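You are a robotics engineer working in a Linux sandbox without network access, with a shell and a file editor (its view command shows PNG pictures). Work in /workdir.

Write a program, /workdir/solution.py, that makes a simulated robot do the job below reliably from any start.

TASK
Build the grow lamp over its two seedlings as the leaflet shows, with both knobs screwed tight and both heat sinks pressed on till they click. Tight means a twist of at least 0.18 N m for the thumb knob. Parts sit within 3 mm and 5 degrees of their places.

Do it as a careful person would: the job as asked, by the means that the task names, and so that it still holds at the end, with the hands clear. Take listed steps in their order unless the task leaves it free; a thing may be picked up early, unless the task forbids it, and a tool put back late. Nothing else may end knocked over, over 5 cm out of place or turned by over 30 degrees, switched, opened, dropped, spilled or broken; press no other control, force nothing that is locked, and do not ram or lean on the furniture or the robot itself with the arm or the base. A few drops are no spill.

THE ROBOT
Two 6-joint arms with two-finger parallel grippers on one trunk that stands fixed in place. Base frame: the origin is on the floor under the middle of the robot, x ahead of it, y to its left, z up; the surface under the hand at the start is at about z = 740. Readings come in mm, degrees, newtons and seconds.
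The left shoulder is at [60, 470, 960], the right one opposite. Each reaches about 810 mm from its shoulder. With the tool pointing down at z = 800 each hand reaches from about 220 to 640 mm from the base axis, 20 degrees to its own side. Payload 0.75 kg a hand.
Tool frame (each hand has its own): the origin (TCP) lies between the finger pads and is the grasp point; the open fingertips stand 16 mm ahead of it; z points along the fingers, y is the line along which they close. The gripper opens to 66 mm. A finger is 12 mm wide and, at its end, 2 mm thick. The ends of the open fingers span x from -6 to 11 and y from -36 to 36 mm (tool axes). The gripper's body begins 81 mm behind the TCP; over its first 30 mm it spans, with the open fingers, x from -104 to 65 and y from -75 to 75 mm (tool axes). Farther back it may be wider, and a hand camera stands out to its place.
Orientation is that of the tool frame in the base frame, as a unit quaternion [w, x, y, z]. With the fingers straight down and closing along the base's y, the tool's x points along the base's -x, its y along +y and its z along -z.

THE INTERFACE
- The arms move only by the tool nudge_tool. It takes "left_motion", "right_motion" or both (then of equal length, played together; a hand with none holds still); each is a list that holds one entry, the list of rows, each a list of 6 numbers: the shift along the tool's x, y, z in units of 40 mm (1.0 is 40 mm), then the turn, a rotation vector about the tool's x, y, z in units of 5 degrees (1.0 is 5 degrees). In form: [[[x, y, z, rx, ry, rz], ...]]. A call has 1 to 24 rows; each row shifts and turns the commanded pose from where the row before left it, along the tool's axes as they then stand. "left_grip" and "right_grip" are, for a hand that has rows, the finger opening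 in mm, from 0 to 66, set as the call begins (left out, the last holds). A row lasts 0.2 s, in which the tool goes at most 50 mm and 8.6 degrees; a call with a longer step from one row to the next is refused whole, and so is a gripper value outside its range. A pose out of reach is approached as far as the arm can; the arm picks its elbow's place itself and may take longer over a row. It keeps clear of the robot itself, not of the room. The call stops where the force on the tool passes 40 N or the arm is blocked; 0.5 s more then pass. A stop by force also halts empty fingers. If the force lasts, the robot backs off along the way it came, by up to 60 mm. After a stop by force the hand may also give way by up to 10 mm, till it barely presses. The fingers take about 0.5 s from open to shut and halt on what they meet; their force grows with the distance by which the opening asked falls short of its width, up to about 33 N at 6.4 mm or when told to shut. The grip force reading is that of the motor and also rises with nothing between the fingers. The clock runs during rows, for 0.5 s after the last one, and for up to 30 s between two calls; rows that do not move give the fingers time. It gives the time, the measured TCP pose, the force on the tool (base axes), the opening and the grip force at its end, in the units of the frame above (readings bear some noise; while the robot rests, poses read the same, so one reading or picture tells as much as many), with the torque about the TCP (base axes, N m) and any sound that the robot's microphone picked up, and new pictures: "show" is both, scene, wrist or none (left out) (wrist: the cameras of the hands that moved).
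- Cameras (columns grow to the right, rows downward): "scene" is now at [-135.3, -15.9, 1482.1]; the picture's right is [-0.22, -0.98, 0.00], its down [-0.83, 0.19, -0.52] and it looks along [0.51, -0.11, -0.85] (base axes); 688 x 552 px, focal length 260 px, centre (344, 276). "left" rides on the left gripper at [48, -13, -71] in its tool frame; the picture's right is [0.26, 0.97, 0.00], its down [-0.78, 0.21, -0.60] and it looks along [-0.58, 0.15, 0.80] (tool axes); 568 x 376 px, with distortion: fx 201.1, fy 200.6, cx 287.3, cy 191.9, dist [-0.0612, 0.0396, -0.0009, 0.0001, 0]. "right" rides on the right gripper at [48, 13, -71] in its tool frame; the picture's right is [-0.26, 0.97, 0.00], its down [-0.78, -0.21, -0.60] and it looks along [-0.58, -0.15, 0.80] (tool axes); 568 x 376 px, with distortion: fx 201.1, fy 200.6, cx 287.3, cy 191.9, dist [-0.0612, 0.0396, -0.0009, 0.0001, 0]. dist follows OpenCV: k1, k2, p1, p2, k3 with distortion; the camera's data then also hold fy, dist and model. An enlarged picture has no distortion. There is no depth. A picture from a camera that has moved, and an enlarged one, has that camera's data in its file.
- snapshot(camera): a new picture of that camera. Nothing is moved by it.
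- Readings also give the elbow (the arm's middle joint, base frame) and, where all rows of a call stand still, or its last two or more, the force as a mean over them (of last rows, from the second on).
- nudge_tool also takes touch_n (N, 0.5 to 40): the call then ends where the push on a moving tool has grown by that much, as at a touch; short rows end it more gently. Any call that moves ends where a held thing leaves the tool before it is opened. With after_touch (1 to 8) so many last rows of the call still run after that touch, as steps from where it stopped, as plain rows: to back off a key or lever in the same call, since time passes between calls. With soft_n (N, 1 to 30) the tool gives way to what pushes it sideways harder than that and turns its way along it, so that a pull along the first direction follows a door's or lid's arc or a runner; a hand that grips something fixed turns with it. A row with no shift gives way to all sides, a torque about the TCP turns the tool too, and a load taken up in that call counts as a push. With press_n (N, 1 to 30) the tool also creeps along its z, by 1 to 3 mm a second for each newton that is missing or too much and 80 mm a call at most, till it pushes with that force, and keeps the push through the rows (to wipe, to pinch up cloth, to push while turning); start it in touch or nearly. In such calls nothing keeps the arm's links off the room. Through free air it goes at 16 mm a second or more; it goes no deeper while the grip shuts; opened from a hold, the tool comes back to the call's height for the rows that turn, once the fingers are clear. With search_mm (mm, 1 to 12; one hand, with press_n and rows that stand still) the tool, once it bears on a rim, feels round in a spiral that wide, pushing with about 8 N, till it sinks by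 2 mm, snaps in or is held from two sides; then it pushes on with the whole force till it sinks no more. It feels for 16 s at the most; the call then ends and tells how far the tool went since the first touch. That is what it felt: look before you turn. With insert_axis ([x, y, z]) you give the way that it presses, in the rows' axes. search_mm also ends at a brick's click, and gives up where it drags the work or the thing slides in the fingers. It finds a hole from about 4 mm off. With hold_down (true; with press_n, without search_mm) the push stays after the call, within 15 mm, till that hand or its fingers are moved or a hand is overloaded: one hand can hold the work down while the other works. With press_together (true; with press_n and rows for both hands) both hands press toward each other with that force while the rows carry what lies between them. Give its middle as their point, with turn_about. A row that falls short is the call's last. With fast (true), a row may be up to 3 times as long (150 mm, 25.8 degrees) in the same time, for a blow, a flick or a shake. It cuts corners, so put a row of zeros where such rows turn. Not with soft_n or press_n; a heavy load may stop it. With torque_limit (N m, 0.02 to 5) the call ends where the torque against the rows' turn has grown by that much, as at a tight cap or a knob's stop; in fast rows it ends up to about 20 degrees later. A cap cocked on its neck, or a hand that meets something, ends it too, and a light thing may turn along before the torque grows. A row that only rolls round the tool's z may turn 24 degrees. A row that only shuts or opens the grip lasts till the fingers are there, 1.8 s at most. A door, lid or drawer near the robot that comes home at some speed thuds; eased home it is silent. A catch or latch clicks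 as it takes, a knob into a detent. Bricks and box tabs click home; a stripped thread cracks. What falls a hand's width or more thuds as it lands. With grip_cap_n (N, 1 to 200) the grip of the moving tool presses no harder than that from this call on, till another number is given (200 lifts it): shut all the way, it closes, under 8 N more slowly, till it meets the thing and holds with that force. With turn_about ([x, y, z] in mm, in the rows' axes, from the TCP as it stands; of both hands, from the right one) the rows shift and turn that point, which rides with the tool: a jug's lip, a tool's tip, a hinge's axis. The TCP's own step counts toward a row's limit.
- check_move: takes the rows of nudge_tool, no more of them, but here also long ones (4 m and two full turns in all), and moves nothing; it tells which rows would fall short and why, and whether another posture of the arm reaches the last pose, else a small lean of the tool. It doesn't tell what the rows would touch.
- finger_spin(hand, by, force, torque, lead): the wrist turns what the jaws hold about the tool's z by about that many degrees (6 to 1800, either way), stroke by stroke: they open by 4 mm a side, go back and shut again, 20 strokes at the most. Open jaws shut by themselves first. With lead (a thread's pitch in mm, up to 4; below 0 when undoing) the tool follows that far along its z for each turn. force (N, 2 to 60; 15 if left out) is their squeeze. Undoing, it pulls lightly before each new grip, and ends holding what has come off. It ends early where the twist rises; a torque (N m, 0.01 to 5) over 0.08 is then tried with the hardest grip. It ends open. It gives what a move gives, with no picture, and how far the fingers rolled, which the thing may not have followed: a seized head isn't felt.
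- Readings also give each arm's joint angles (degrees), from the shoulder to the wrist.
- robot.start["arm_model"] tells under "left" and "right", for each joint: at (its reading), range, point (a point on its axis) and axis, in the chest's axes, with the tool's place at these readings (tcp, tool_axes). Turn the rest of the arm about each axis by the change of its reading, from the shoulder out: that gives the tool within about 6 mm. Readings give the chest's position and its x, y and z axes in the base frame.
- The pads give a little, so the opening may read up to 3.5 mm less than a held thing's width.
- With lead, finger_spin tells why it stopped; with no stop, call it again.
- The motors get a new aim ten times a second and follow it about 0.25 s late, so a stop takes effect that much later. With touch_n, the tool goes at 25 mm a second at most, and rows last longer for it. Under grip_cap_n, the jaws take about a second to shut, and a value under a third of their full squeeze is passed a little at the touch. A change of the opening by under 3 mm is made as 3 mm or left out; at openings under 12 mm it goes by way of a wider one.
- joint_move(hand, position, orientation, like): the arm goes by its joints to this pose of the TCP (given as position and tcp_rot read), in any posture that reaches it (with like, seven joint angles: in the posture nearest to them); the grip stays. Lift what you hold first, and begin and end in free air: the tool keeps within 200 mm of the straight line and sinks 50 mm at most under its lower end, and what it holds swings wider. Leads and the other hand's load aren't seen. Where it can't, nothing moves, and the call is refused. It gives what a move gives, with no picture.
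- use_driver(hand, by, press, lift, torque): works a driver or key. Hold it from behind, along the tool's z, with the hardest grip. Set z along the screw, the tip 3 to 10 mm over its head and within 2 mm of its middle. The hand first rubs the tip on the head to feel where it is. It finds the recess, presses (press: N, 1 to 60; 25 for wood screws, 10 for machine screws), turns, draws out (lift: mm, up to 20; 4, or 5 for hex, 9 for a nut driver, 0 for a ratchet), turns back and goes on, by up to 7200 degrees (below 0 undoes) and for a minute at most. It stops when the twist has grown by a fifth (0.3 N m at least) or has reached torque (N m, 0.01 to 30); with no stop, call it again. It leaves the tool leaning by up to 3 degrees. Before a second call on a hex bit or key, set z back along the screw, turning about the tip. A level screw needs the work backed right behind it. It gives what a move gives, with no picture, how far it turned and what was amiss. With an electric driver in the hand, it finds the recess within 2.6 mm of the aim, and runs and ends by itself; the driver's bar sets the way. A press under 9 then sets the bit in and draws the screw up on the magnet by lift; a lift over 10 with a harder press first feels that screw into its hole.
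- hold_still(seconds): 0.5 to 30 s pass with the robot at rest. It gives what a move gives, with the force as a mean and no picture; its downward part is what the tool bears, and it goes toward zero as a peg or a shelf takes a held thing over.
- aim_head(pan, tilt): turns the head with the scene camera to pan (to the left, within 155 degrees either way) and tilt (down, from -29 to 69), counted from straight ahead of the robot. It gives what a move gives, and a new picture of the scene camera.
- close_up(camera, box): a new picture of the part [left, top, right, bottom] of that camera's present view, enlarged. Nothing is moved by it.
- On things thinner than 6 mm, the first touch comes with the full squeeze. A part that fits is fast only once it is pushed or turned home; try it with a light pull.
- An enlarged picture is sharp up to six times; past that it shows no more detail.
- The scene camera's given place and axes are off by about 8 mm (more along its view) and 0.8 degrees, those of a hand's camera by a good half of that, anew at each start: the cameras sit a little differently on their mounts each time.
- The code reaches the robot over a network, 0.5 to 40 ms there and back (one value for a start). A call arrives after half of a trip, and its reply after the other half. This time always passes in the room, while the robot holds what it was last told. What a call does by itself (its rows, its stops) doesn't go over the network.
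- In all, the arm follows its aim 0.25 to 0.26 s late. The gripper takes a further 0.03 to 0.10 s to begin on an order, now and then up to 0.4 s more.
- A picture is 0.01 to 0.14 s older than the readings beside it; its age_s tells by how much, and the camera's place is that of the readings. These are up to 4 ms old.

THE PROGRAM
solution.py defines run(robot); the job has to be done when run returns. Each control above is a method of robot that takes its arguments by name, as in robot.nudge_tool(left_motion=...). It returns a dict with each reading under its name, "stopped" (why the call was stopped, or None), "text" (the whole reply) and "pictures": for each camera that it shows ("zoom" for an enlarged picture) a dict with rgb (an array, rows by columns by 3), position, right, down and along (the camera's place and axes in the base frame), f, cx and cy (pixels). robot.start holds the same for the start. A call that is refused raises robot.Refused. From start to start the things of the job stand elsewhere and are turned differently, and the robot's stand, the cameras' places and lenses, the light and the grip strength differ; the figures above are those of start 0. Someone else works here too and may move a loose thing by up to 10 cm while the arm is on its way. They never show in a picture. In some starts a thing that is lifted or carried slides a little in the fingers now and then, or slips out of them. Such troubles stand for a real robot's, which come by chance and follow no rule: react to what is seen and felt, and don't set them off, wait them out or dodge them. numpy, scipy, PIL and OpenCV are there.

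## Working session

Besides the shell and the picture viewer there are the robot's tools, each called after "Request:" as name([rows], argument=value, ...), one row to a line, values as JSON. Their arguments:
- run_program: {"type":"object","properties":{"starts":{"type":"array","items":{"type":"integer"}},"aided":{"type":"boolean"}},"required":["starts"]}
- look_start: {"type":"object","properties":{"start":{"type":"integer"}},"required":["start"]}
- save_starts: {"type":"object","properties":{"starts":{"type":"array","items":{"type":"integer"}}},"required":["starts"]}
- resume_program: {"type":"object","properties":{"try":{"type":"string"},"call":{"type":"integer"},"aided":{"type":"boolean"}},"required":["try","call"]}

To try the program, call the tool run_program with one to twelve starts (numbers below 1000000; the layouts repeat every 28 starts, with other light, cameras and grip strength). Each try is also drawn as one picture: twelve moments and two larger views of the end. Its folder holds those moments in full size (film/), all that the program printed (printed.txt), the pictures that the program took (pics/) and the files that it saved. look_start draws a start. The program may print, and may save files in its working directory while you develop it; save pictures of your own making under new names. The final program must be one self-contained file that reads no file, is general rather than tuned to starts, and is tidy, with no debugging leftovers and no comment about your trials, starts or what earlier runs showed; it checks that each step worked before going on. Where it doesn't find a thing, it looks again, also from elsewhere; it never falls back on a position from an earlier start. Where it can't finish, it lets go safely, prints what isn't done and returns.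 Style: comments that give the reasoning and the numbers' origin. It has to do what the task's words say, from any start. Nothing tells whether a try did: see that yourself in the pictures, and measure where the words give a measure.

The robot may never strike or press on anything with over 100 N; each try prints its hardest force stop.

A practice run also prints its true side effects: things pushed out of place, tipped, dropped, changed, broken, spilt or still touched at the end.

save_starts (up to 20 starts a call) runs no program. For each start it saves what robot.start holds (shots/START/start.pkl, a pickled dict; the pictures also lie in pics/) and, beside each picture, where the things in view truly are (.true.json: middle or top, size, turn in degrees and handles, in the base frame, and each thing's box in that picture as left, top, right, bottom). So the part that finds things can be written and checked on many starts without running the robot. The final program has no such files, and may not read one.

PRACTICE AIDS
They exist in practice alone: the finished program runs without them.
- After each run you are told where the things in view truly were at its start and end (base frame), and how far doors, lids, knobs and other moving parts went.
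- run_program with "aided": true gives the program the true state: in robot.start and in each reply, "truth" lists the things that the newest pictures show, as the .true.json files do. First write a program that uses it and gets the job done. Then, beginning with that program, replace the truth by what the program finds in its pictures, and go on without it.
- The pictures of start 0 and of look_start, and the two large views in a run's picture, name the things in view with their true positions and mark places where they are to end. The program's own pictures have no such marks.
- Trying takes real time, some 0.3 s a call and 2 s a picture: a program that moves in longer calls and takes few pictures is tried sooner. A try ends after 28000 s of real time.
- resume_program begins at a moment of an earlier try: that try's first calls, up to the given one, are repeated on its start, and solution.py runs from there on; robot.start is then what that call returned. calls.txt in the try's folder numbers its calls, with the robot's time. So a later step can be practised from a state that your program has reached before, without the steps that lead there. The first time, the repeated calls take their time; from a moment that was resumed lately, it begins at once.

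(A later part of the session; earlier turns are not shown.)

Request:
run_program(starts=[14,20,21,27])

```text
start 14: the program ran to its end; ended at 1862 s after 1167 calls; force stops 0; side effects: none; picture: runs/027_start14/film.png
truly, at the start (base frame, mm): lamp base middle [500.0, 124.0, 759.0], turned -89.0 degrees; pot saucer middle [371.0, 110.0, 757.0], turned -82.0 degrees; lamp bar middle [620.0, 98.0, 747.0], turned -102.0 degrees; square post middle [527.0, 312.0, 832.0], turned -91.0 degrees; seedling pot middle [611.0, 384.0, 780.0], turned -88.0 degrees; lamp shade middle [622.0, -97.0, 762.0], turned -119.0 degrees; light module middle [327.0, 351.0, 749.0], turned -74.0 degrees; square post middle [593.0, 311.0, 832.0], turned -91.0 degrees; seedling pot middle [347.0, 280.0, 780.0], turned -49.0 degrees; lamp shade middle [489.0, -210.0, 762.0], turned 117.0 degrees; light module middle [367.0, -28.0, 749.0], turned 96.0 degrees; thumb knob middle [552.0, -91.0, 753.0], turned -176.0 degrees; heat sink middle [429.0, -60.0, 755.0], turned -9.0 degrees; thumb knob middle [623.0, -163.0, 753.0], turned -114.0 degrees; heat sink middle [351.0, -158.0, 755.0], turned -65.0 degrees; post holder middle [560.0, 311.0, 754.0], turned -91.0 degrees
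truly, at the end (base frame, mm): lamp base middle [500.0, 124.0, 759.0], turned -90.0 degrees; pot saucer middle [500.0, 124.0, 771.0], turned -90.0 degrees; lamp bar middle [500.0, 124.0, 901.0], turned -90.0 degrees; square post middle [501.0, 6.0, 836.0], turned 179.0 degrees; seedling pot middle [500.0, 72.0, 798.0], turned -87.0 degrees; lamp shade middle [501.0, 72.0, 904.0], turned -88.0 degrees; light module middle [500.0, 176.0, 928.0], turned -87.0 degrees; square post middle [500.0, 242.0, 836.0], turned -91.0 degrees; seedling pot middle [499.0, 176.0, 798.0], turned -47.0 degrees; lamp shade middle [500.0, 176.0, 904.0], turned 163.0 degrees; thumb knob middle [500.0, 242.0, 921.0], turned -59.0 degrees; heat sink middle [501.0, 72.0, 935.0], turned -93.0 degrees; thumb knob middle [501.0, 6.0, 921.0], turned -75.0 degrees; heat sink middle [500.0, 176.0, 935.0], turned -90.0 degrees; float ring middle [365.0, -405.0, 747.0], turned 90.0 degrees; float keeper middle [365.0, -355.0, 747.0], turned 90.0 degrees
truly, parts that move: brown carton right bottom flap turns from 90 (shut) to 0 (open) degrees: -0 at the start, -0 to -0 on the way, -0 at the end
doubts [] fitted 15

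start 20: the program ran to its end; ended at 401 s after 258 calls; force stops 0; side effects: none; picture: runs/027_start20/film.png
truly, at the start (base frame, mm): lamp base middle [495.0, 10.0, 759.0], turned -90.0 degrees; pot saucer middle [353.0, 9.0, 757.0], turned -86.0 degrees; lamp bar middle [616.0, 70.0, 747.0], turned -92.0 degrees; square post middle [538.0, 266.0, 832.0], turned -83.0 degrees; seedling pot middle [450.0, 234.0, 780.0], turned -81.0 degrees; lamp shade middle [656.0, -245.0, 762.0], turned 137.0 degrees; light module middle [357.0, 247.0, 749.0], turned 84.0 degrees; square post middle [604.0, 273.0, 832.0], turned -83.0 degrees; seedling pot middle [693.0, 284.0, 780.0], turned 0.0 degrees; lamp shade middle [575.0, -185.0, 762.0], turned -74.0 degrees; light module middle [358.0, -132.0, 749.0], turned -36.0 degrees; thumb knob middle [490.0, -206.0, 753.0], turned -15.0 degrees; heat sink middle [450.0, -271.0, 755.0], turned 160.0 degrees; thumb knob middle [520.0, -332.0, 753.0], turned 22.0 degrees; heat sink middle [362.0, -235.0, 755.0], turned 176.0 degrees; filter cartridge middle [375.0, -402.0, 756.0], turned 90.0 degrees
truly, at the end (base frame, mm): lamp base middle [495.0, 10.0, 759.0], turned -90.0 degrees; pot saucer middle [496.0, 9.0, 771.0], turned -90.0 degrees; lamp bar middle [616.0, 70.0, 747.0], turned -92.0 degrees; square post middle [495.0, -108.0, 836.0], turned -179.0 degrees; seedling pot middle [496.0, 61.0, 798.0], turned 163.0 degrees; lamp shade middle [656.0, -245.0, 762.0], turned 137.0 degrees; light module middle [357.0, 247.0, 749.0], turned 84.0 degrees; square post middle [495.0, 128.0, 836.0], turned -90.0 degrees; seedling pot middle [496.0, -43.0, 798.0], turned -29.0 degrees; lamp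 shade middle [575.0, -185.0, 762.0], turned -74.0 degrees; light module middle [358.0, -132.0, 749.0], turned -36.0 degrees; thumb knob middle [490.0, -206.0, 753.0], turned -15.0 degrees; heat sink middle [450.0, -271.0, 755.0], turned 160.0 degrees; thumb knob middle [520.0, -332.0, 753.0], turned 22.0 degrees; heat sink middle [362.0, -235.0, 755.0], turned 176.0 degrees; float keeper middle [365.0, -455.0, 747.0], turned 90.0 degrees
truly, parts that move: brown carton right bottom flap turns from 90 (shut) to 0 (open) degrees: -0 at the start, -0 to -0 on the way, -0 at the end
Mishap: no grip reaches the bar
Mishap: no grip reaches the bar
Mishap: no grip reaches the bar
Mishap: no grip reaches the bar
doubts [] fitted 6
FAILED Trouble('no grip reaches the bar')

start 21: the program ran to its end; ended at 1201 s after 652 calls; force stops 5, the hardest at 64 N; side effects: gl bar is still touched; gl knob0 is still touched; picture: runs/027_start21/film.png
truly, at the start (base frame, mm): lamp base middle [431.0, -16.0, 759.0], turned -93.0 degrees; pot saucer middle [302.0, 52.0, 757.0], turned 95.0 degrees; lamp bar middle [543.0, 3.0, 747.0], turned -87.0 degrees; square post middle [480.0, 206.0, 832.0], turned -93.0 degrees; seedling pot middle [301.0, 236.0, 780.0], turned -152.0 degrees; lamp shade middle [414.0, -280.0, 762.0], turned 106.0 degrees; light module middle [278.0, -111.0, 749.0], turned -24.0 degrees; square post middle [546.0, 203.0, 832.0], turned -93.0 degrees; seedling pot middle [504.0, 286.0, 780.0], turned 156.0 degrees; lamp shade middle [583.0, -194.0, 762.0], turned -87.0 degrees; light module middle [668.0, -251.0, 749.0], turned 131.0 degrees; thumb knob middle [744.0, -218.0, 753.0], turned -31.0 degrees; heat sink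 middle [411.0, -207.0, 755.0], turned -163.0 degrees; thumb knob middle [290.0, -185.0, 753.0], turned 119.0 degrees; heat sink middle [533.0, -325.0, 755.0], turned 163.0 degrees; filter cartridge middle [325.0, -402.0, 756.0], turned 90.0 degrees
truly, at the end (base frame, mm): lamp base middle [366.0, 87.0, 759.0], turned -121.0 degrees; pot saucer middle [366.0, 88.0, 771.0], turned 59.0 degrees; lamp bar middle [355.0, 110.0, 917.0], turned -126.0 degrees; square post middle [287.0, 9.0, 859.0], turned 157.0 degrees; seedling pot middle [393.0, 133.0, 798.0], turned 173.0 degrees; lamp shade middle [414.0, -280.0, 762.0], turned 106.0 degrees; light module middle [278.0, -111.0, 749.0], turned -24.0 degrees; square post middle [425.0, 197.0, 846.0], turned -121.0 degrees; seedling pot middle [340.0, 44.0, 798.0], turned -72.0 degrees; lamp shade middle [583.0, -194.0, 762.0], turned -87.0 degrees; thumb knob middle [285.0, 18.0, 944.0], turned -61.0 degrees; heat sink middle [301.0, -261.0, 755.0], turned -61.0 degrees; thumb knob middle [424.0, 207.0, 931.0], turned -55.0 degrees; heat sink middle [533.0, -325.0, 755.0], turned 163.0 degrees; brown carton right bottom flap middle [335.0, 580.0, 744.0], turned to -0.0 degrees (shut 90.0, open 0.0); brown carton back bottom flap middle [331.0, 615.0, 750.0], turned to 0.0 degrees (shut 90.0, open 0.0)
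truly, parts that move: brown carton right bottom flap turns from 90 (shut) to 0 (open) degrees: -0 at the start, -0 to -0 on the way, -0 at the end; brown carton back bottom flap turns from 90 (shut) to 0 (open) degrees: 0 at the start, 0 to 0 on the way, 0 at the end
Mishap: the place for the knob is not seen
Mishap: the right arm was stopped on its way: stopped in row 18 (right hand): the force on the tool passed its limit at 62 N (the readings are from after the stop); the commanded pose is now the measured one
Mishap: the right arm was stopped on its way: stopped in row 7 (right hand): the force on the tool passed its limit at 64 N (the readings are from after the stop); the commanded pose is now the measured one
Mishap: the right arm was stopped on its way: stopped in row 7 (right hand): the force on the tool passed its limit at 56 N (the readings are from after the stop); the commanded pose is now the measured one
Not done: getting the hands clear; the right arm was stopped on its way: stopped in row 7 (right hand): the force on the tool passed its limit at 49 N (the readings are from after the stop); the commanded pose is now the measured one
doubts [] fitted 8
FAILED Trouble('the right arm was stopped on its way: stopped in row 6 (right hand): the force on the tool passed its limit at 40 N (the readings are from after the stop); the commanded pose is now the measured one')

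start 27: the program ran to its end; ended at 813 s after 535 calls; force stops 0; side effects: none; picture: runs/027_start27/film.png
truly, at the start (base frame, mm): lamp base middle [555.0, -54.0, 759.0], turned -91.0 degrees; pot saucer middle [407.0, -51.0, 757.0], turned -87.0 degrees; lamp bar middle [682.0, -117.0, 747.0], turned -80.0 degrees; square post middle [621.0, 203.0, 832.0], turned -99.0 degrees; seedling pot middle [428.0, 153.0, 780.0], turned -32.0 degrees; lamp shade middle [737.0, -307.0, 762.0], turned 140.0 degrees; light module middle [455.0, 242.0, 749.0], turned 37.0 degrees; square post middle [686.0, 192.0, 832.0], turned -99.0 degrees; seedling pot middle [524.0, 147.0, 780.0], turned 170.0 degrees; lamp shade middle [620.0, -307.0, 762.0], turned -170.0 degrees; light module middle [526.0, -277.0, 749.0], turned 179.0 degrees; thumb knob middle [501.0, -222.0, 753.0], turned -177.0 degrees; heat sink middle [441.0, -204.0, 755.0], turned 101.0 degrees; thumb knob middle [478.0, -363.0, 753.0], turned -85.0 degrees; heat sink middle [413.0, -307.0, 755.0], turned -141.0 degrees; float ring middle [415.0, -555.0, 747.0], turned 90.0 degrees
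truly, at the end (base frame, mm): lamp base middle [555.0, -54.0, 759.0], turned -92.0 degrees; pot saucer middle [556.0, -55.0, 771.0], turned -92.0 degrees; lamp bar middle [641.0, -217.0, 747.0], turned -91.0 degrees; square post middle [558.0, 64.0, 836.0], turned -92.0 degrees; seedling pot middle [557.0, -3.0, 798.0], turned -169.0 degrees; lamp shade middle [737.0, -307.0, 762.0], turned 140.0 degrees; light module middle [455.0, 242.0, 749.0], turned 37.0 degrees; square post middle [552.0, -172.0, 836.0], turned 178.0 degrees; seedling pot middle [554.0, -107.0, 798.0], turned 138.0 degrees; lamp shade middle [401.0, -119.0, 762.0], turned -142.0 degrees; light module middle [526.0, -277.0, 749.0], turned 179.0 degrees; thumb knob middle [360.0, -159.0, 753.0], turned -158.0 degrees; heat sink middle [441.0, -204.0, 755.0], turned 101.0 degrees; thumb knob middle [478.0, -363.0, 753.0], turned -85.0 degrees; heat sink middle [413.0, -307.0, 755.0], turned -141.0 degrees; filter cartridge middle [425.0, -452.0, 756.0], turned 90.0 degrees
truly, parts that move: brown carton right bottom flap turns from 90 (shut) to 0 (open) degrees: -0 at the start, -0 to -0 on the way, -0 at the end; brown carton back bottom flap turns from 90 (shut) to 0 (open) degrees: 0 at the start, 0 to 0 on the way, 0 at the end
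Mishap: the place for the bar is not seen
Mishap: the place for the bar is not seen
Mishap: the place for the bar is not seen
Mishap: the place for the bar is not seen
doubts [] fitted 6
FAILED Trouble('the place for the bar is not seen')
```

```bash
cd /workdir && cat src/50_plan.py
```

```text
# ---------------------------------------------------------------- planning grips

LEANS = range(0, 55, 5)  # beyond 50 degrees the hand's camera meets the table
SMALL = (POST, POT, KNOB, SHADE, MODULE, SINK)


class Place:
    """Where a part goes: a point in the frame of the thing that carries it (none: a spot on the table).

    depth is how far the part travels from first meeting its carrier till it is seated, and over how much
    higher it must be to come in sideways. It is turned like its carrier, or like the thing given as guide.
    """

    def __init__(self, carrier, at, depth=0.0, over=0.0, yaw=0.0, guide=None):
        self.carrier, self.at, self.depth, self.yaw = carrier, np.array(at, float), depth, yaw
        self.clear, self.guide, self.marks = depth + over, guide or carrier, [carrier] if carrier else []

    @property
    def pose(self):
        if not self.carrier:
            return upright(self.at, self.yaw)
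        return upright(apply(self.carrier.pose, self.at), yaw_of(self.guide.pose))

    def focus(self, mark):
        """The point of that mark that matters for this place."""
        return raised(self.pose, self.depth)[:3, 3]


class Studs(Place):
    """The bar's place, given by the tips of the two studs."""

    def __init__(self, posts):
        super().__init__(posts[0], (0, 0, 0), POST_TOP - SHOULDER)
        self.marks = posts

    @property
    def pose(self):
        a, b = (self.focus(post) for post in self.marks)
        way = (a - b) / norm(a - b)
        # The camera looks along the bar, and its error along its sight grows with the square of the distance.
        middle = np.average([a - STUD * way, b + STUD * way], 0, [post.seen_from ** -4 for post in self.marks])
        return upright(middle - self.depth * UP, np.degrees(np.arctan2(way[1], way[0])))

    def focus(self, mark):
        return apply(mark.pose, (0, 0, POST_TOP))


def cheapest(options):
    """The option with the least first entry, or one that costs infinitely much."""
    return min(options, key=lambda option: option[0], default=(np.inf,))


def in_way(points, thing, margin=9.0):
    """Whether any of the points comes within that margin of a small part."""
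    near = norm(points[:, :2] - thing.at[:2], axis=1) < thing.kind.radius + margin
    return (points[near, 2] < thing.at[2] + thing.kind.height + 3).any()


class Planner(Surveyor):
    """Chooses arm and grip for each move of a part. Costs are in rough units of risk."""

    def strain(self, arm, tool, gap, ground, rise):
        """The cost of having the hand at this pose and rising from it; infinite if that can't be done."""
        slack = arm.slack(tool)
        if slack < 0 or arm.slack(raised(tool, rise)) < 0:
            return np.inf
        q = arm.angles(tool)
        near, wide = ground.headroom(self.body(arm, q, gap, load=False))
        return 2 * (wide < 0) + max(0, 1 - slack / 12) + abs(q[5]) / 120 + abs(q[3]) / 40 if near > 0 else np.inf

    def grips(self, arm, kind, m, ground, rise=0, headings=None):
        """The cost of each grip (heading, lean, offset) that is possible on a part at m."""
        costs = {grip: grip[1] / 15 + grip[2] / 25
                 + self.strain(arm, standing(m) @ kind.grip(*grip), kind.opening, ground, max(rise, kind.hover))
                 for grip in itertools.product(headings or kind.headings, LEANS, kind.offsets)}
        return {grip: cost for grip, cost in costs.items() if cost < np.inf}

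    def best_grip(self, kind, m, ground):
        """The best grip of either arm on a part at m: cost, arm, grip."""
        return cheapest((cost, arm, grip) for arm in self.arms for grip, cost in self.grips(arm, kind, m, ground).items())

    def strokes(self, arm, m, costs):
        """For a knob at m: how far each of these grips can be turned clockwise, in whole lobes."""
        spans = {}
        for heading, lean, offset in costs:
            roll, span = arm.angles(standing(m) @ KNOB.grip(heading, lean))[5], 0
            while span < 270 and ((heading - span - 15) % 360, lean, offset) in costs:
                roll, before = arm.angles(standing(m) @ KNOB.grip(heading - span - 15, lean))[5], roll
                if abs(roll - before) > 90:
                    break
                span += 15
            spans[heading, lean, offset] = span // 45 * 45
        return spans

    def endings(self, arm, thing, place):
        """The cost of each grip with which the thing can be put in that place."""
        costs = self.grips(arm, thing.kind, place.pose, self.ground(thing), place.clear + 20)
        if thing.kind is KNOB:
            spans = self.strokes(arm, place.pose, costs)
            costs = {grip: 0.2 * costs[grip] + grip[1] / 4 + 500 / spans[grip] for grip in costs if spans[grip]}
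        return costs

    @staticmethod
    def pair(kind, first, second):
        """The cheapest two grips that are the same on the part, up to its symmetry: cost, first, second."""
        best = {}
        for grip in sorted(second, key=second.get, reverse=True):
            best[grip[0] % kind.symmetry if kind.keyed else 0, *grip[1:]] = grip
        pairs = [(grip, best.get((grip[0] % kind.symmetry if kind.keyed else 0, *grip[1:]))) for grip in first]
        return min([(first[a] + second[b], a, b) for a, b in pairs if b], default=(np.inf, None, None))

    def lamp(self):
        """Stand-ins for the tall parts of the finished lamp: pots and posts, then what the posts carry."""
        top = PLATE + SHOULDER
        parts = ((POT, HOLE, PLATE + 2.5), (POST, STUD, PLATE), (BAR, 0, top), (KNOB, STUD, top + BAR_TOP),
                 (SINK, HOLE, top + 25))
        return [Thing(kind, self.base.pose @ pose((side * x, 0, z))) for kind, x, z in parts for side in (-1, 1)]

    def spots(self, thing, taboo=np.zeros((0, 3))):
        """Bare spots for a part to wait on, clear of the taboo points; the middle, which both arms reach, first."""
        bare = self.table & (self.ground(thing).tops < TABLE + 1)
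        bare[tuple(cells_of(taboo[taboo[:, 2] < TABLE + thing.kind.height + 15]).T)] = False
        points = grid((220, 560), (-380, 380), pitch=20)
        room = CELL * ndimage.distance_transform_edt(bare)[tuple(cells_of(points).T)] - thing.kind.radius
        found = []
        for i in np.argsort(np.abs(points[:, 1]) + points[:, 0] - 4 * np.minimum(room, 35)):
            if room[i] > 15 and all(norm(points[i] - other) > 45 for other in found):
                found.append(points[i])
        return [(*point, TABLE) for point in found[:10]]

    def layovers(self, thing, starts, spots):
        """The ways to set the thing down on these spots: cost, arm, grip, spot, grip there; and the grips there."""
        kind, ground = thing.kind, self.ground(thing)
        for spot in spots:
            there = {arm: self.grips(arm, kind, pose(spot), ground, headings=range(0, 360, 15)) for arm in self.arms}
            for yaw in range(0, kind.symmetry if kind.keyed else 1, 15):
                turned = {arm: {((heading - yaw) % 360, *rest): cost for (heading, *rest), cost in there[arm].items()
                                if (heading - yaw) % 360 in kind.headings} for arm in self.arms}
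                for arm in starts:
                    cost, a, b = self.pair(kind, starts[arm], turned[arm])
                    yield (cost, arm, a, Place(None, spot, yaw=yaw), b), turned

    def plan(self, thing, place):
        """The cheapest next move of the thing towards its place: cost, arm, grip, where to, grip there."""
        kind, ground = thing.kind, self.ground(thing)
        starts = {arm: self.grips(arm, kind, thing.pose, ground) for arm in self.arms}
        ends = {arm: self.endings(arm, thing, place) for arm in self.arms}
        moves = [(cost, arm, a, place, b) for arm in self.arms for cost, a, b in [self.pair(kind, starts[arm], ends[arm])]]
        # Setting a part down on the way costs time and is one more chance for a slip.
        least = 6 + sum(min([np.inf] + [c for costs in side.values() for c in costs.values()]) for side in (starts, ends))
        if kind in SMALL and cheapest(moves)[0] > least + 2:
            for (cost, *move), there in self.layovers(thing, starts, self.spots(thing)):
                moves.append((cost + 6 + min(self.pair(kind, there[arm], ends[arm])[0] for arm in self.arms), *move))
        return cheapest(moves)

    def plan_aside(self, thing, starts, taboo=np.zeros((0, 3))):
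        """The cheapest move of the thing to a spot from which it can be taken even when the lamp stands."""
        spots, later = self.spots(thing, taboo), self.ground(thing, coming=self.lamp())
        ease = {spot: self.best_grip(thing.kind, pose(spot), later)[0] for spot in spots}
        return cheapest((cost + ease[tuple(spot.at)], arm, a, spot, b)
                        for (cost, arm, a, spot, b), _ in self.layovers(thing, starts, spots))

    def drags(self, bar, ground):
        """Ways to pull the bar along with shut fingers in a big hole: cost, arm, tool poses, end pose, swept points."""
        rim = BAR.shape.solids[0].hull[::4]
        for arm, side in itertools.product(self.arms, (-1, 1)):
            hole = (side * HOLE, 0, 0)
            over = pose(apply(bar.pose, hole) + 2.5 * UP)
            hooks = sorted(((lean / 15 + self.strain(arm, over @ BAR.grip(heading, lean), 0, ground, BAR.hover), heading, lean)
                            for heading in range(0, 360, 15) for lean in LEANS))[:3]
            for (cost, heading, lean), way in itertools.product(hooks, np.radians(range(0, 360, 20))):
                step = 10 * np.array([np.cos(way), np.sin(way), 0])
                # The fingers cross the hole's play, about one step, before they bear on its wall.
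                m, tools, swept = bar.pose, [shifted(over @ BAR.grip(heading, lean), i * step) for i in (0, 1)], []
                while cost < np.inf and len(tools) < 16 and step @ (arm.shoulder - m[:3, 3]) > 0:
                    # A rod that rubs on the table turns as if it had a radius of gyration of a third of its length.
                    spin = np.cross(m[:3, :3] @ hole, step)[2] / (HOLE ** 2 + 88 ** 2)
                    m = shifted(swivel(apply(m, hole), np.degrees(spin)) @ m, step)
                    tools = tools + [shifted(tools[-1], step)]
                    if ground.headroom(apply(m, rim) + 2 * UP)[0] < 0 or self.strain(arm, tools[-1], 0, ground, BAR.hover) > 9:
                        break
                    swept = swept + [apply(m, rim), self.body(arm, arm.angles(tools[-1]), 0)]
                    if len(tools) % 2:
                        yield cost + len(tools) / 10, arm, tools, m, np.vstack(swept)

    def plan_room(self, thing, coming=(), gone=()):
        """How to get at a thing that no grip reaches: cost, parts to set aside, points to keep clear, drag.

        coming will stand there by the time that it is taken, and gone will be gone.
        """
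        kind, movable = thing.kind, [other for other in self.loose(*SMALL) if other is not thing]
        then, options = self.ground(thing, *movable, coming=coming), []
        drags = self.drags(thing, self.ground(thing, *movable)) if kind is BAR and thing.at[2] < TABLE + 10 else ()
        for effort, puller, tools, m, swept in [(0, None, None, thing.pose, np.zeros((0, 3))), *drags]:
            crossed = {other for other in movable if in_way(swept, other)}
            for arm in [puller] if puller else self.arms:
                for grip, cost in self.grips(arm, kind, m, then).items():
                    body = self.body(arm, arm.angles(standing(m) @ kind.grip(*grip)), kind.opening)
                    aside = crossed | {other for other in movable if other not in gone and in_way(body, other)}
                    if aside or puller:
                        options.append((effort + cost + 3 * len(aside), aside, np.vstack([swept, body]),
                                        puller and (puller, tools)))
        return cheapest(options)
```

```bash
cd /workdir && cat src/40_rig.py
```

```text
# ---------------------------------------------------------------- what stands on the table

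CELL, MAP_CORNER, MAP_SIZE = 2.5, np.array([100.0, -800.0]), np.array([360, 640])


def cells_of(points):
    return np.clip((points[..., :2] - MAP_CORNER) / CELL + 0.5, 0, MAP_SIZE - 1).astype(np.int32)


def disc(radius):
    return cv2.getStructuringElement(cv2.MORPH_ELLIPSE, (2 * int(round(radius)) + 1,) * 2)


class Ground:
    """A height map of the clutter and the given things, widened by a small margin and by a large one."""

    def __init__(self, clutter, things):
        tops = np.full(MAP_SIZE, TABLE, np.float32)
        hulls = [apply(thing.pose, hull) for thing in things for hull in thing.kind.bulk]
        for hull in sorted(hulls, key=lambda hull: hull[:, 2].max()):
            cv2.fillConvexPoly(tops, cv2.convexHull(cells_of(hull)[:, ::-1].copy()), float(hull[:, 2].max()))
        self.tops = np.maximum(tops, clutter)
        self.near, self.wide = (cv2.dilate(self.tops, disc(margin / CELL)) for margin in (2.5, 15))

    def headroom(self, points):
        """The least height of the points above the map, with the small margin and with the large one."""
        x, y = cells_of(points).T
        return (points[:, 2] - self.near[x, y]).min(), (points[:, 2] - self.wide[x, y]).min()


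# ---------------------------------------------------------------- the robot as a whole

class Rig:
    """Both arms and the cameras, and what is known of the table."""

    def __init__(self, robot):
        self.robot, self.arms, self.things = robot, [], []
        self.arms = [Arm(self, name) for name in ("right", "left")]
        self.clutter = np.full(MAP_SIZE, TABLE, np.float32)
        self.active, self.snapped, self.doubts = self.arms[0], False, []

    def call(self, name, **arguments):
        reply = getattr(self.robot, name)(**arguments)
        if "left_position" in reply:
            self.snapped |= bool(re.search("snap|click", str(reply.get("heard"))))
            for arm in self.arms:
                arm.read(reply)
                if arm.load:
                    arm.load.pose = arm.tool @ arm.hold
        return reply

    def all(self, kind):
        return [thing for thing in self.things if thing.kind is kind]

    def loose(self, *kinds):
        return [thing for thing in self.things if thing.kind in kinds and not thing.fitted]

    def ground(self, *without, coming=()):
        without += tuple(arm.load for arm in self.arms)
        return Ground(self.clutter, [thing for thing in self.things if thing not in without] + list(coming))

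    # ------------------------------------------------------------ moving

    def body(self, arm, q, gap, load=True):
        """Points on the hand, its load and the forearm at these joint angles."""
        joints, _, tool = arm.chain(q + arm.zero)
        forearm = np.linspace(joints[3], joints[2], 14)[:, None] + grid((-36, 36), (-36, 36), (-42, -42), pitch=18)
        points = [apply(tool, gripper_points(gap)), forearm.reshape(-1, 3)]
        if load and arm.load:
            points.append(apply(tool @ arm.hold, arm.load.kind.shape.hull[::3]))
        return np.vstack(points)

    def route(self, arm, goal):
        """Joint angles along a way to the goal: up, across as low as is safe, and down."""
        ground, ends = self.ground(), (arm.tool, goal)

        def aloft(m, height):
            m = raised(m, max(0, height - m[2, 3]))
            x, y, z = m[:3, 3] - HAND * m[:3, 2] - arm.shoulder
            excess = max(0, 1 - np.sqrt(STRETCH ** 2 - z ** 2) / np.hypot(x, y))
            return shifted(m, (-excess * x, -excess * y, 0))

        def climb(m, height):
            """Straight up from m; where the wrist would run out of its range, it stays as it is."""
            path = [arm.angles(m)]
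            for z in np.linspace(m[2, 3], height, 9)[1:]:
                q = arm.angles(aloft(m, z))
                path.append(q if arm.slack(arm.true_pose(q)) > -2 else np.r_[q[:3], path[-1][3:]])
            return path

        def headroom(path):
            return np.min([(*ground.headroom(points), points[:, 2].min())
                           for points in (self.body(arm, q, max(arm.gap, arm.opening)) for q in path)], axis=0)

        # Long moves stay above the small loose parts, wherever they may have got to.
        tallest = max([0] + [thing.kind.height for thing in self.loose(POT, SHADE, SINK) if thing is not arm.load])
        floor = TABLE + (max(tallest, 30) + 15) * (norm((goal - ends[0])[:2, 3]) > 70)
        allowed = min(0, *(headroom([arm.angles(m)])[0] for m in ends)) - 1
        lowest = min(m[2, 3] for m in ends)
        # A way round in front of the lamp is taken only if it saves much height.
        for _, height, detour in sorted((height + 90 * detour, height, detour) for detour in (0, 1)
                                        for height in np.arange(lowest, 1160, 15)):
            up, down = (climb(m, height) for m in ends)
            marks = [up[-1], down[-1]]
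            if detour:
                middle = arm.true_pose(np.mean(marks, axis=0))
                marks.insert(1, arm.angles(aloft(shifted(middle, (self.base.at[0] - 160 - middle[0, 3], 0, 0)), height)))
            across = [q for a, b in zip(marks, marks[1:])
                      for q in np.linspace(a, b, int(np.abs((b - a) * (1, 1, 1, .4, .4, .25)).max() / 1.5) + 2)]
            if all(wide > 12 and low > floor for _, wide, low in (headroom([q]) for q in across)) and \
                    headroom(up + down)[0] > allowed and all(arm.slack(arm.true_pose(q)) > -2 for q in marks):
                return up + across + down[::-1]
        raise Trouble(f"the {arm.name} arm finds no free way")

    def travel(self, arm, goal):
        self.active = arm
        for other in self.arms:
            if other is not arm:
                self.park(other)
        stop = arm.follow(self.route(arm, goal), 35)
        if stop:
            raise Trouble(f"the {arm.name} arm was stopped on its way: {stop}")
        if span_of(arm.tool, goal) > 6:
            arm.line(goal)

    def park(self, arm):
        """Out of the other arm's way and out of the head camera's sight of the parts."""
        spot = tool_pose((250, -arm.sign * 480, 1030))
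        if norm(arm.tool[:3, 3] - spot[:3, 3]) > 30:
            arm.follow(self.route(arm, spot), 40)

    # ------------------------------------------------------------ looking with a hand's camera

    def view(self, arm, points, margin=6.0):
        """An enlarged picture of these points and margin mm round them, with the fingers masked."""
        lens = arm.lens
        size = np.array(lens["rgb"].shape[1::-1])
        seen = apply(inv(arm.tool @ arm.mount), points)
        depth = np.maximum(seen[:, 2:], 20)
        low, high = (np.clip((lens["cx"], lens["cy"]) + lens["f"] * (seen[:, :2] + sign * margin) / depth, 0, size)
                     for sign in (-1, 1))
        low, high = low.min(0), high.max(0)
        half = size / 2 * max(1 / 6, *((high - low) / size))
        middle = np.clip((low + high) / 2, half, size - half)
        picture = self.call("close_up", camera=arm.name, box=[*map(float, middle - half), *map(float, middle + half)])
        picture = picture["pictures"]["zoom"]
        # The joints creep a little after a move, so their angles are taken from the picture's own data.
        q = arm.solve(camera_pose(picture) @ inv(arm.nominal_mount))
        view = self.masked(View(picture, arm.true_pose(q) @ arm.mount), arm, arm.true_pose(q))
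        view.q = q
        return view

    def masked(self, view, arm, tool):
        view.tool = tool
        for side in (-1, 1):
            sections = apply(tool, finger_sections(arm.gap, side))
            for pair in zip(sections, sections[1:]):
                view.block(np.vstack(pair))
        return view

    def others(self, thing):
        """The things that may stand in the way of a look at this one."""
        return [(other.kind.shape, other.pose) for other in self.things
                if other is not thing and norm((other.at - thing.at)[:2]) < 260]

    # ------------------------------------------------------------ calibration

    def vantages(self, arm, target, count, distances):
        """Poses that see the target well, in postures as unlike each other as the room allows."""
        ground, found = self.ground(), []
        towards = np.degrees(np.arctan2(*(target - arm.shoulder)[1::-1]))
        for heading, lean, roll, distance in itertools.product(range(-80, 81, 20), (-10, 5, 20, 35), (-45, 0, 45),
                                                               distances):
            m = tool_pose(target, towards + heading, lean) @ pose(by=(0, 0, roll)) @ pose((-10, 0, -distance))
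            if arm.slack(m) > 3 and ground.headroom(self.body(arm, arm.angles(m), 66))[1] > 55:
                found.append(arm.angles(m))
        if not found:
            return []
        found = np.array(found)
        scaled = found / (found.std(0) + 1)
        chosen = [norm(scaled - scaled.mean(0), axis=1).argmin()]
        while len(chosen) < count:
            chosen.append(norm(scaled[:, None] - scaled[chosen], axis=2).min(1).argmax())
        order = chosen[:1] + sorted(chosen[1:], key=lambda i: found[i, 5])
        return [arm.true_pose(found[i]) for i in order]

    def calibrate(self, base):
        """Find the joints' zero errors and the cameras' true mounts from several looks at the base."""
        sights, first = {}, base.pose
        # Expected errors: the joints, the cameras (from the task's text), and the base as the head saw it.
        spread = np.array(([1, 1, 1, 2, 2, 2] + [3, 3, 3, .35, .35, .35]) * 2 + [20, 20, 2])
        x = np.zeros(27)

        def misfit(trial):
            for arm, own in zip(self.arms, trial[:24].reshape(2, 12)):
                arm.zero, arm.mount = own[:6], pose(own[6:9], own[9:]) @ arm.nominal_mount
            base.pose = first @ upright((*trial[24:26], 0), trial[26])
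            misses = [trial / spread]
            for (arm, view), (_, seen, whiten) in sights.items():
                drift = inv(arm.true_pose(view.q) @ arm.mount @ seen) @ base.pose
                misses.append(whiten @ np.r_[drift[:3, 3], turn_of(drift[:3, :3])])
            return np.concatenate(misses)

        def measure(arm, view, doubt):
            view.camera = arm.true_pose(view.q) @ arm.mount
            _, m = view.search(BASE.shape, base.pose, np.array((1, 1, .4, 0, 0, .2)) * doubt, self.others(base))
            m, share, cover = fit([view], BASE.shape, m, (20, 20, 20, 4, 4, 4), (7, 5, 3, 2, 1.3, 1)[2 * (doubt < 5):],
                                  self.others(base))
            if share > max(0.55, sights.get((arm, view), [0])[0] - 0.02):
                # The arm model itself is good to about 0.4 mm and 0.15 degrees.
                whiten = inv(np.linalg.cholesky(cover + np.diag([.16] * 3 + [.02] * 3)))
                sights[arm, view] = share, inv(view.camera) @ m, whiten
                x[:] = least_squares(misfit, x, x_scale=spread, loss="soft_l1", f_scale=2, max_nfev=12).x
                misfit(x)

        for arm in self.arms:
            views = []
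            for m in self.vantages(arm, base.at + 15 * UP, 7, (150, 210)):
                self.travel(arm, m)
                doubt = (55, 15, 8)[min(sum(seer is arm for seer, _ in sights), 2)]
                views.append(self.view(arm, apply(base.pose, BASE.shape.hull), doubt))
                measure(arm, views[-1], doubt)
            # The first views were matched from a poor guess and may have caught on wrong edges.
            for view in views + views:
                measure(arm, view, 3)
            if sum(seer is arm for seer, _ in sights) < 4:
                raise Trouble(f"the {arm.name} hand's camera can't make out the base")
```

```bash
cd /workdir && cat src/45_survey.py
```

```text
# ---------------------------------------------------------------- finding the parts

STOCK = {BASE: 1, SAUCER: 1, BAR: 1, HOLDER: 1, POST: 2, POT: 2, SINK: 2, MODULE: 2, SHADE: 2, KNOB: 2}
# Colours against the table's own, which cancels the light and the camera's cast: the logarithms of
# brightness, of red over green and of blue over green, then the scatter of each (measured in close-ups).
TONES = {WHITE: (.28, -.07, .12, .2, .04, .05), GREEN: (-.75, -.58, -.28, .35, .2, .12),
         CLAY: (-.75, .43, -.15, .35, .11, .11), WOOD: (-.65, .24, -.27, .35, .08, .11),
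         BLACK: (-1.35, -.07, .14, .4, .1, .12), PINK: (-.15, .49, .33, .35, .13, .22),
         BLUE: (-1.05, -.52, .66, .45, .2, .22)}
MAP_POINTS = np.dstack([*(MAP_CORNER[:, None, None] + CELL * np.indices(MAP_SIZE)), np.full(MAP_SIZE, TABLE)])


class Outlook:
    """A wide view of the table, sorted by colour."""

    def __init__(self, view):
        self.view = view
        logs = np.log(cv2.GaussianBlur(view.rgb.astype(np.float32), (0, 0), 1) + 8)
        # Most of the work area is bare, so its median is the table's colour.
        uv = view.pixels(grid((300, 700), (-400, 400), (TABLE, TABLE), pitch=6))
        x, y = uv[view.open_at(uv)].astype(int).T
        logs -= np.median(logs[y, x], axis=0)
        self.tone = np.dstack([logs.mean(2), logs[..., 0] - logs[..., 1], logs[..., 2] - logs[..., 1]])
        # Shadows darken the table but hardly tint it.
        self.bare = (norm(self.tone[..., 1:], axis=2) < 0.07) & (self.tone[..., 0] > -0.7)
        lit = self.flat(self.bare & (self.tone[..., 0] > -0.4), 0) > 0.5
        lit = cv2.morphologyEx(lit.astype(np.uint8), cv2.MORPH_OPEN, disc(6))
        self.table = cv2.fillConvexPoly(0 * lit, cv2.convexHull(cv2.findNonZero(lit)), 1) > 0 if lit.any() else lit > 0

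    def likeness(self, hue):
        tone = np.array(TONES[hue], np.float32)
        return np.exp(-0.25 * (((self.tone - tone[:3]) / tone[3:]) ** 2).sum(2) ** 2 / 3)

    def flat(self, picture, height):
        """The picture laid out on the map's cells, as if all that it shows were this high over the table."""
        uv = self.view.pixels(MAP_POINTS + height * UP).astype(np.float32)
        return cv2.remap(picture.astype(np.float32), uv, None, cv2.INTER_LINEAR)

    def cover(self, things, margin=0.0):
        """Which pixels these things take up, with margin mm round them."""
        mask = np.zeros(self.bare.shape, np.uint8)
        for thing in things:
            for hull in thing.kind.bulk:
                corners = cv2.convexHull(np.clip(self.view.pixels(apply(thing.pose, hull)), -2e4, 2e4).astype(np.int32))
                cv2.fillConvexPoly(mask, corners, 1)
                cv2.polylines(mask, [corners], True, 1, int(2 * margin * self.view.scale(thing.at)) + 1)
        return mask > 0

    def shows_gone(self, thing):
        """Whether there is bare table where the thing should be. The steel posts mirror the table."""
        if thing.kind is POST or not self.view.open_at(self.view.pixels(thing.at[None]))[0]:
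            return False
        return self.bare[self.cover([thing])].mean() > 0.6

    def guesses(self, kind, likeness):
        """The poses at which the kind's footprint is best filled by its colour, with little of that round it."""
        flat = self.flat(likeness, 0.4 * kind.shape.high[2])
        half, scores = int(kind.radius / CELL) + 10, []
        yaws = range(0, 180, 10) if kind.radius > 40 else [0]
        for yaw in yaws:
            corners = np.round(apply(upright((0, 0, 0), yaw), kind.shape.hull)[:, 1::-1] / CELL + half)
            stamp = cv2.fillConvexPoly(np.zeros((2 * half + 1,) * 2, np.float32), cv2.convexHull(corners.astype(np.int32)), 1)
            ring = cv2.dilate(stamp, disc(9)) - cv2.dilate(stamp, disc(4))
            scores.append(cv2.filter2D(flat, -1, stamp / stamp.sum() - 0.7 * ring / ring.sum()))
        score, best = np.max(scores, axis=0) * self.table, np.argmax(scores, axis=0)
        least = max(0.06, 0.3 * score.max())
        for _ in range(6):
            cell = np.unravel_index(score.argmax(), score.shape)
            if score[cell] > least:
                yield upright(MAP_POINTS[cell], yaws[best[cell]])
            score[norm(MAP_POINTS - MAP_POINTS[cell], axis=2) < 10 + 0.7 * kind.radius] = 0

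    def find(self, kind, known, depth=0.1):
        """The best match for a further part of this kind that stands within depth mm of the table, or None."""
        view, others = self.view, [(thing.kind.shape, thing.pose) for thing in known]
        if kind is POST:
            slots = [holder.pose @ pose((0, y, 10)) for holder in known if holder.kind is HOLDER for y in (-33, 33)]
            found = [locate([view], kind.shape, m, (5, 5, 0, 0, 0, 0), (3, 3, .1, .1, .1, 1), others)
                     for m in slots if all(norm(thing.at - m[:3, 3]) > 20 for thing in known)]
            return next((Thing(kind, m) for m, share, _ in found if share > 0.55), None)
        free = ~self.cover(known, 3) & (view.blocked == 0)
        likeness, best = self.likeness(kind.shape.solids[0].hue) * free, (0.0, None)
        for m in self.guesses(kind, likeness):
            if any(thing.kind is BASE and abs(m[1, 3] - thing.at[1]) > 480 for thing in known):
                continue  # that far to the side lie the parts of other jobs
            spin = 10 if kind.radius > 40 else kind.symmetry / 2
            reach = 10 + 0.15 * kind.height
            m, share, _ = locate([view], kind.shape, m, (reach, reach, 0, 0, 0, spin),
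                                 (5 + depth, 5 + depth, depth, .1, .1, 5 if spin else .01), others)
            inside = self.cover([Thing(kind, m)]) & free
            fill = likeness[inside].sum() / (inside.sum() + 20)
            # The posts hide a good part of their holder's outline.
            if share > SEEN + (-0.05 if kind is HOLDER else 0.1) and fill > kind.fill and share + fill > best[0]:
                best = share + fill, Thing(kind, m)
            if best[0] > 0.7 + kind.fill and share > 0.7:
                break
        return best[1]

    def clutter(self, known, base):
        """Heights of all else on the table: as tall as it can be, going by its outline in this one view."""
        odd = cv2.morphologyEx((~self.bare & ~self.cover(known, 6)).astype(np.uint8), cv2.MORPH_OPEN, disc(4))
        odd = cv2.morphologyEx(odd, cv2.MORPH_CLOSE, disc(4))
        taken, tops = self.table.copy(), np.full(MAP_SIZE, TABLE, np.float32)
        for height in range(0, 220, 10):
            taken &= self.flat(odd, height) > 0.5
            tops += 10 * taken
        tops = cv2.morphologyEx(tops, cv2.MORPH_CLOSE, disc(5))
        # Only the leaflets behind the work are tall, and they lean back by 30 degrees; what stands beside it
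        # (a tank of 100 mm at most) merely seems so where its outline runs into theirs.
        face = TABLE + np.maximum(2 * CELL * np.cumsum(tops > TABLE, axis=0, dtype=np.float32), 55)
        return np.minimum(tops, np.where(MAP_POINTS[..., 0] > base.at[0] + 150, face, TABLE + 120))


class Surveyor(Rig):
    """Keeps track of where the parts stand."""

    head_error = np.eye(4)

    def overview(self, pan=0):
        """The head camera's view of the work area, pieced together from six pictures enlarged four times."""
        for arm in self.arms:
            self.park(arm)
        wide = self.call("aim_head", pan=pan, tilt=48)["pictures"]["scene"]
        h, w = (length / 4 for length in wide["rgb"].shape[:2])
        tiles = [[self.call("close_up", camera="scene", box=[w * x, h * y, w * (x + 1), h * (y + 1)])["pictures"]["zoom"]
                  for x in (0.5, 1.5, 2.5)] for y in (1, 2)]
        whole = dict(tiles[0][0], rgb=np.vstack([np.hstack([tile["rgb"] for tile in row]) for row in tiles]))
        return Outlook(View(whole, self.head_error @ camera_pose(whole)))

    def missing(self):
        return [kind for kind, count in STOCK.items() if len(self.all(kind)) < count]

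    def take_stock(self, outlook):
        """Drop the loose things that have left their spots, and look for those that are missing."""
        held = [arm.load for arm in self.arms]
        self.things = [thing for thing in self.things if thing.fitted or thing in held or not outlook.shows_gone(thing)]
        for kind in self.missing():
            while kind in self.missing() and (thing := outlook.find(kind, self.things)):
                self.things.append(thing)

    def search(self, near):
        """Look for the missing parts from above with the hands' cameras, beginning near that point."""
        x, y, _ = self.base.at
        targets = grid((x - 110, x + 130), (y - 270, y + 270), (TABLE, TABLE), pitch=270)
        for target in sorted(targets, key=lambda target: norm(target - near)):
            for arm in sorted(self.arms, key=lambda arm: norm(arm.shoulder - target)):
                for m in self.vantages(arm, target, 1, (260, 320)) if self.missing() else ():
                    self.travel(arm, m)
                    self.take_stock(Outlook(self.view(arm, target + grid((-150, 150), (-170, 170), (0, 0), pitch=170))))

    def survey(self, near):
        """Find the lamp and the loose parts anew."""
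        head = self.overview()
        m, share, _ = locate([head.view], BASE.shape, self.base.pose, (110, 110, 0, 0, 0, 30), (5, 5, .1, .1, .1, 5),
                             [(thing.kind.shape, thing.pose) for thing in self.things if thing is not self.base])
        if share > SEEN + 0.1 and span_of(self.base.pose, m) > 12:
            self.move_lamp(self.base.pose, m)
        self.take_stock(head)
        self.search(near)

    def forget(self, thing):
        """Drop a part that is not where it was. A post may have been moved together with its holder."""
        mates = self.loose(POST, HOLDER) if thing.kind is POST else []
        self.things = [other for other in self.things
                       if other is not thing and not (other in mates and norm(other.at - thing.at) < 80)]

    def move_lamp(self, before, after):
        """One built-in part was found to have moved, so all the others have moved with it."""
        for thing in self.things:
            if thing.fitted:
                thing.pose = standing(after) @ inv(standing(before)) @ thing.pose

    def align_head(self, view, seen):
        """Take the likeliest error of the head's camera that makes the base, where it stands, look as it was seen."""
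        error = (8, 8, 16, .8, .8, .8)  # from the task's text
        seen = fit([view], BASE.shape, seen, error, (4, 3, 2, 2), prior=self.base.pose,
                   frame=inv(self.base.pose) @ view.camera)[0]
        self.head_error = self.base.pose @ inv(seen)

    def prepare(self):
        """Find the base, calibrate the hands' cameras and the head's on it, then find all the rest."""
        for pan in (0, 6, -6):
            first = self.overview(pan)
            if base := first.find(BASE, [], 30):
                break
        else:
            raise Trouble("the base is not seen")
        seen, self.base, base.fitted = base.pose, base, True
        base.pose = upright((*base.at[:2], TABLE), yaw_of(seen))
        self.things = [base]
        self.take_stock(first)
        # Till the cameras are calibrated, everything may stand 30 mm from where it seems to.
        self.clutter = first.clutter(self.things, base)
        self.clutter = cv2.dilate(self.ground().tops, disc(30 / CELL))
        self.calibrate(base)
        self.align_head(first.view, seen)
        self.things, head = [base], self.overview()
        self.take_stock(head)
        self.table, self.clutter = head.table, head.clutter(self.things, base)
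        self.search((base.at[0] + 150, base.at[1] + 280, TABLE))  # the posts hide what stands behind them
        self.clutter = head.clutter(self.things, base)
```

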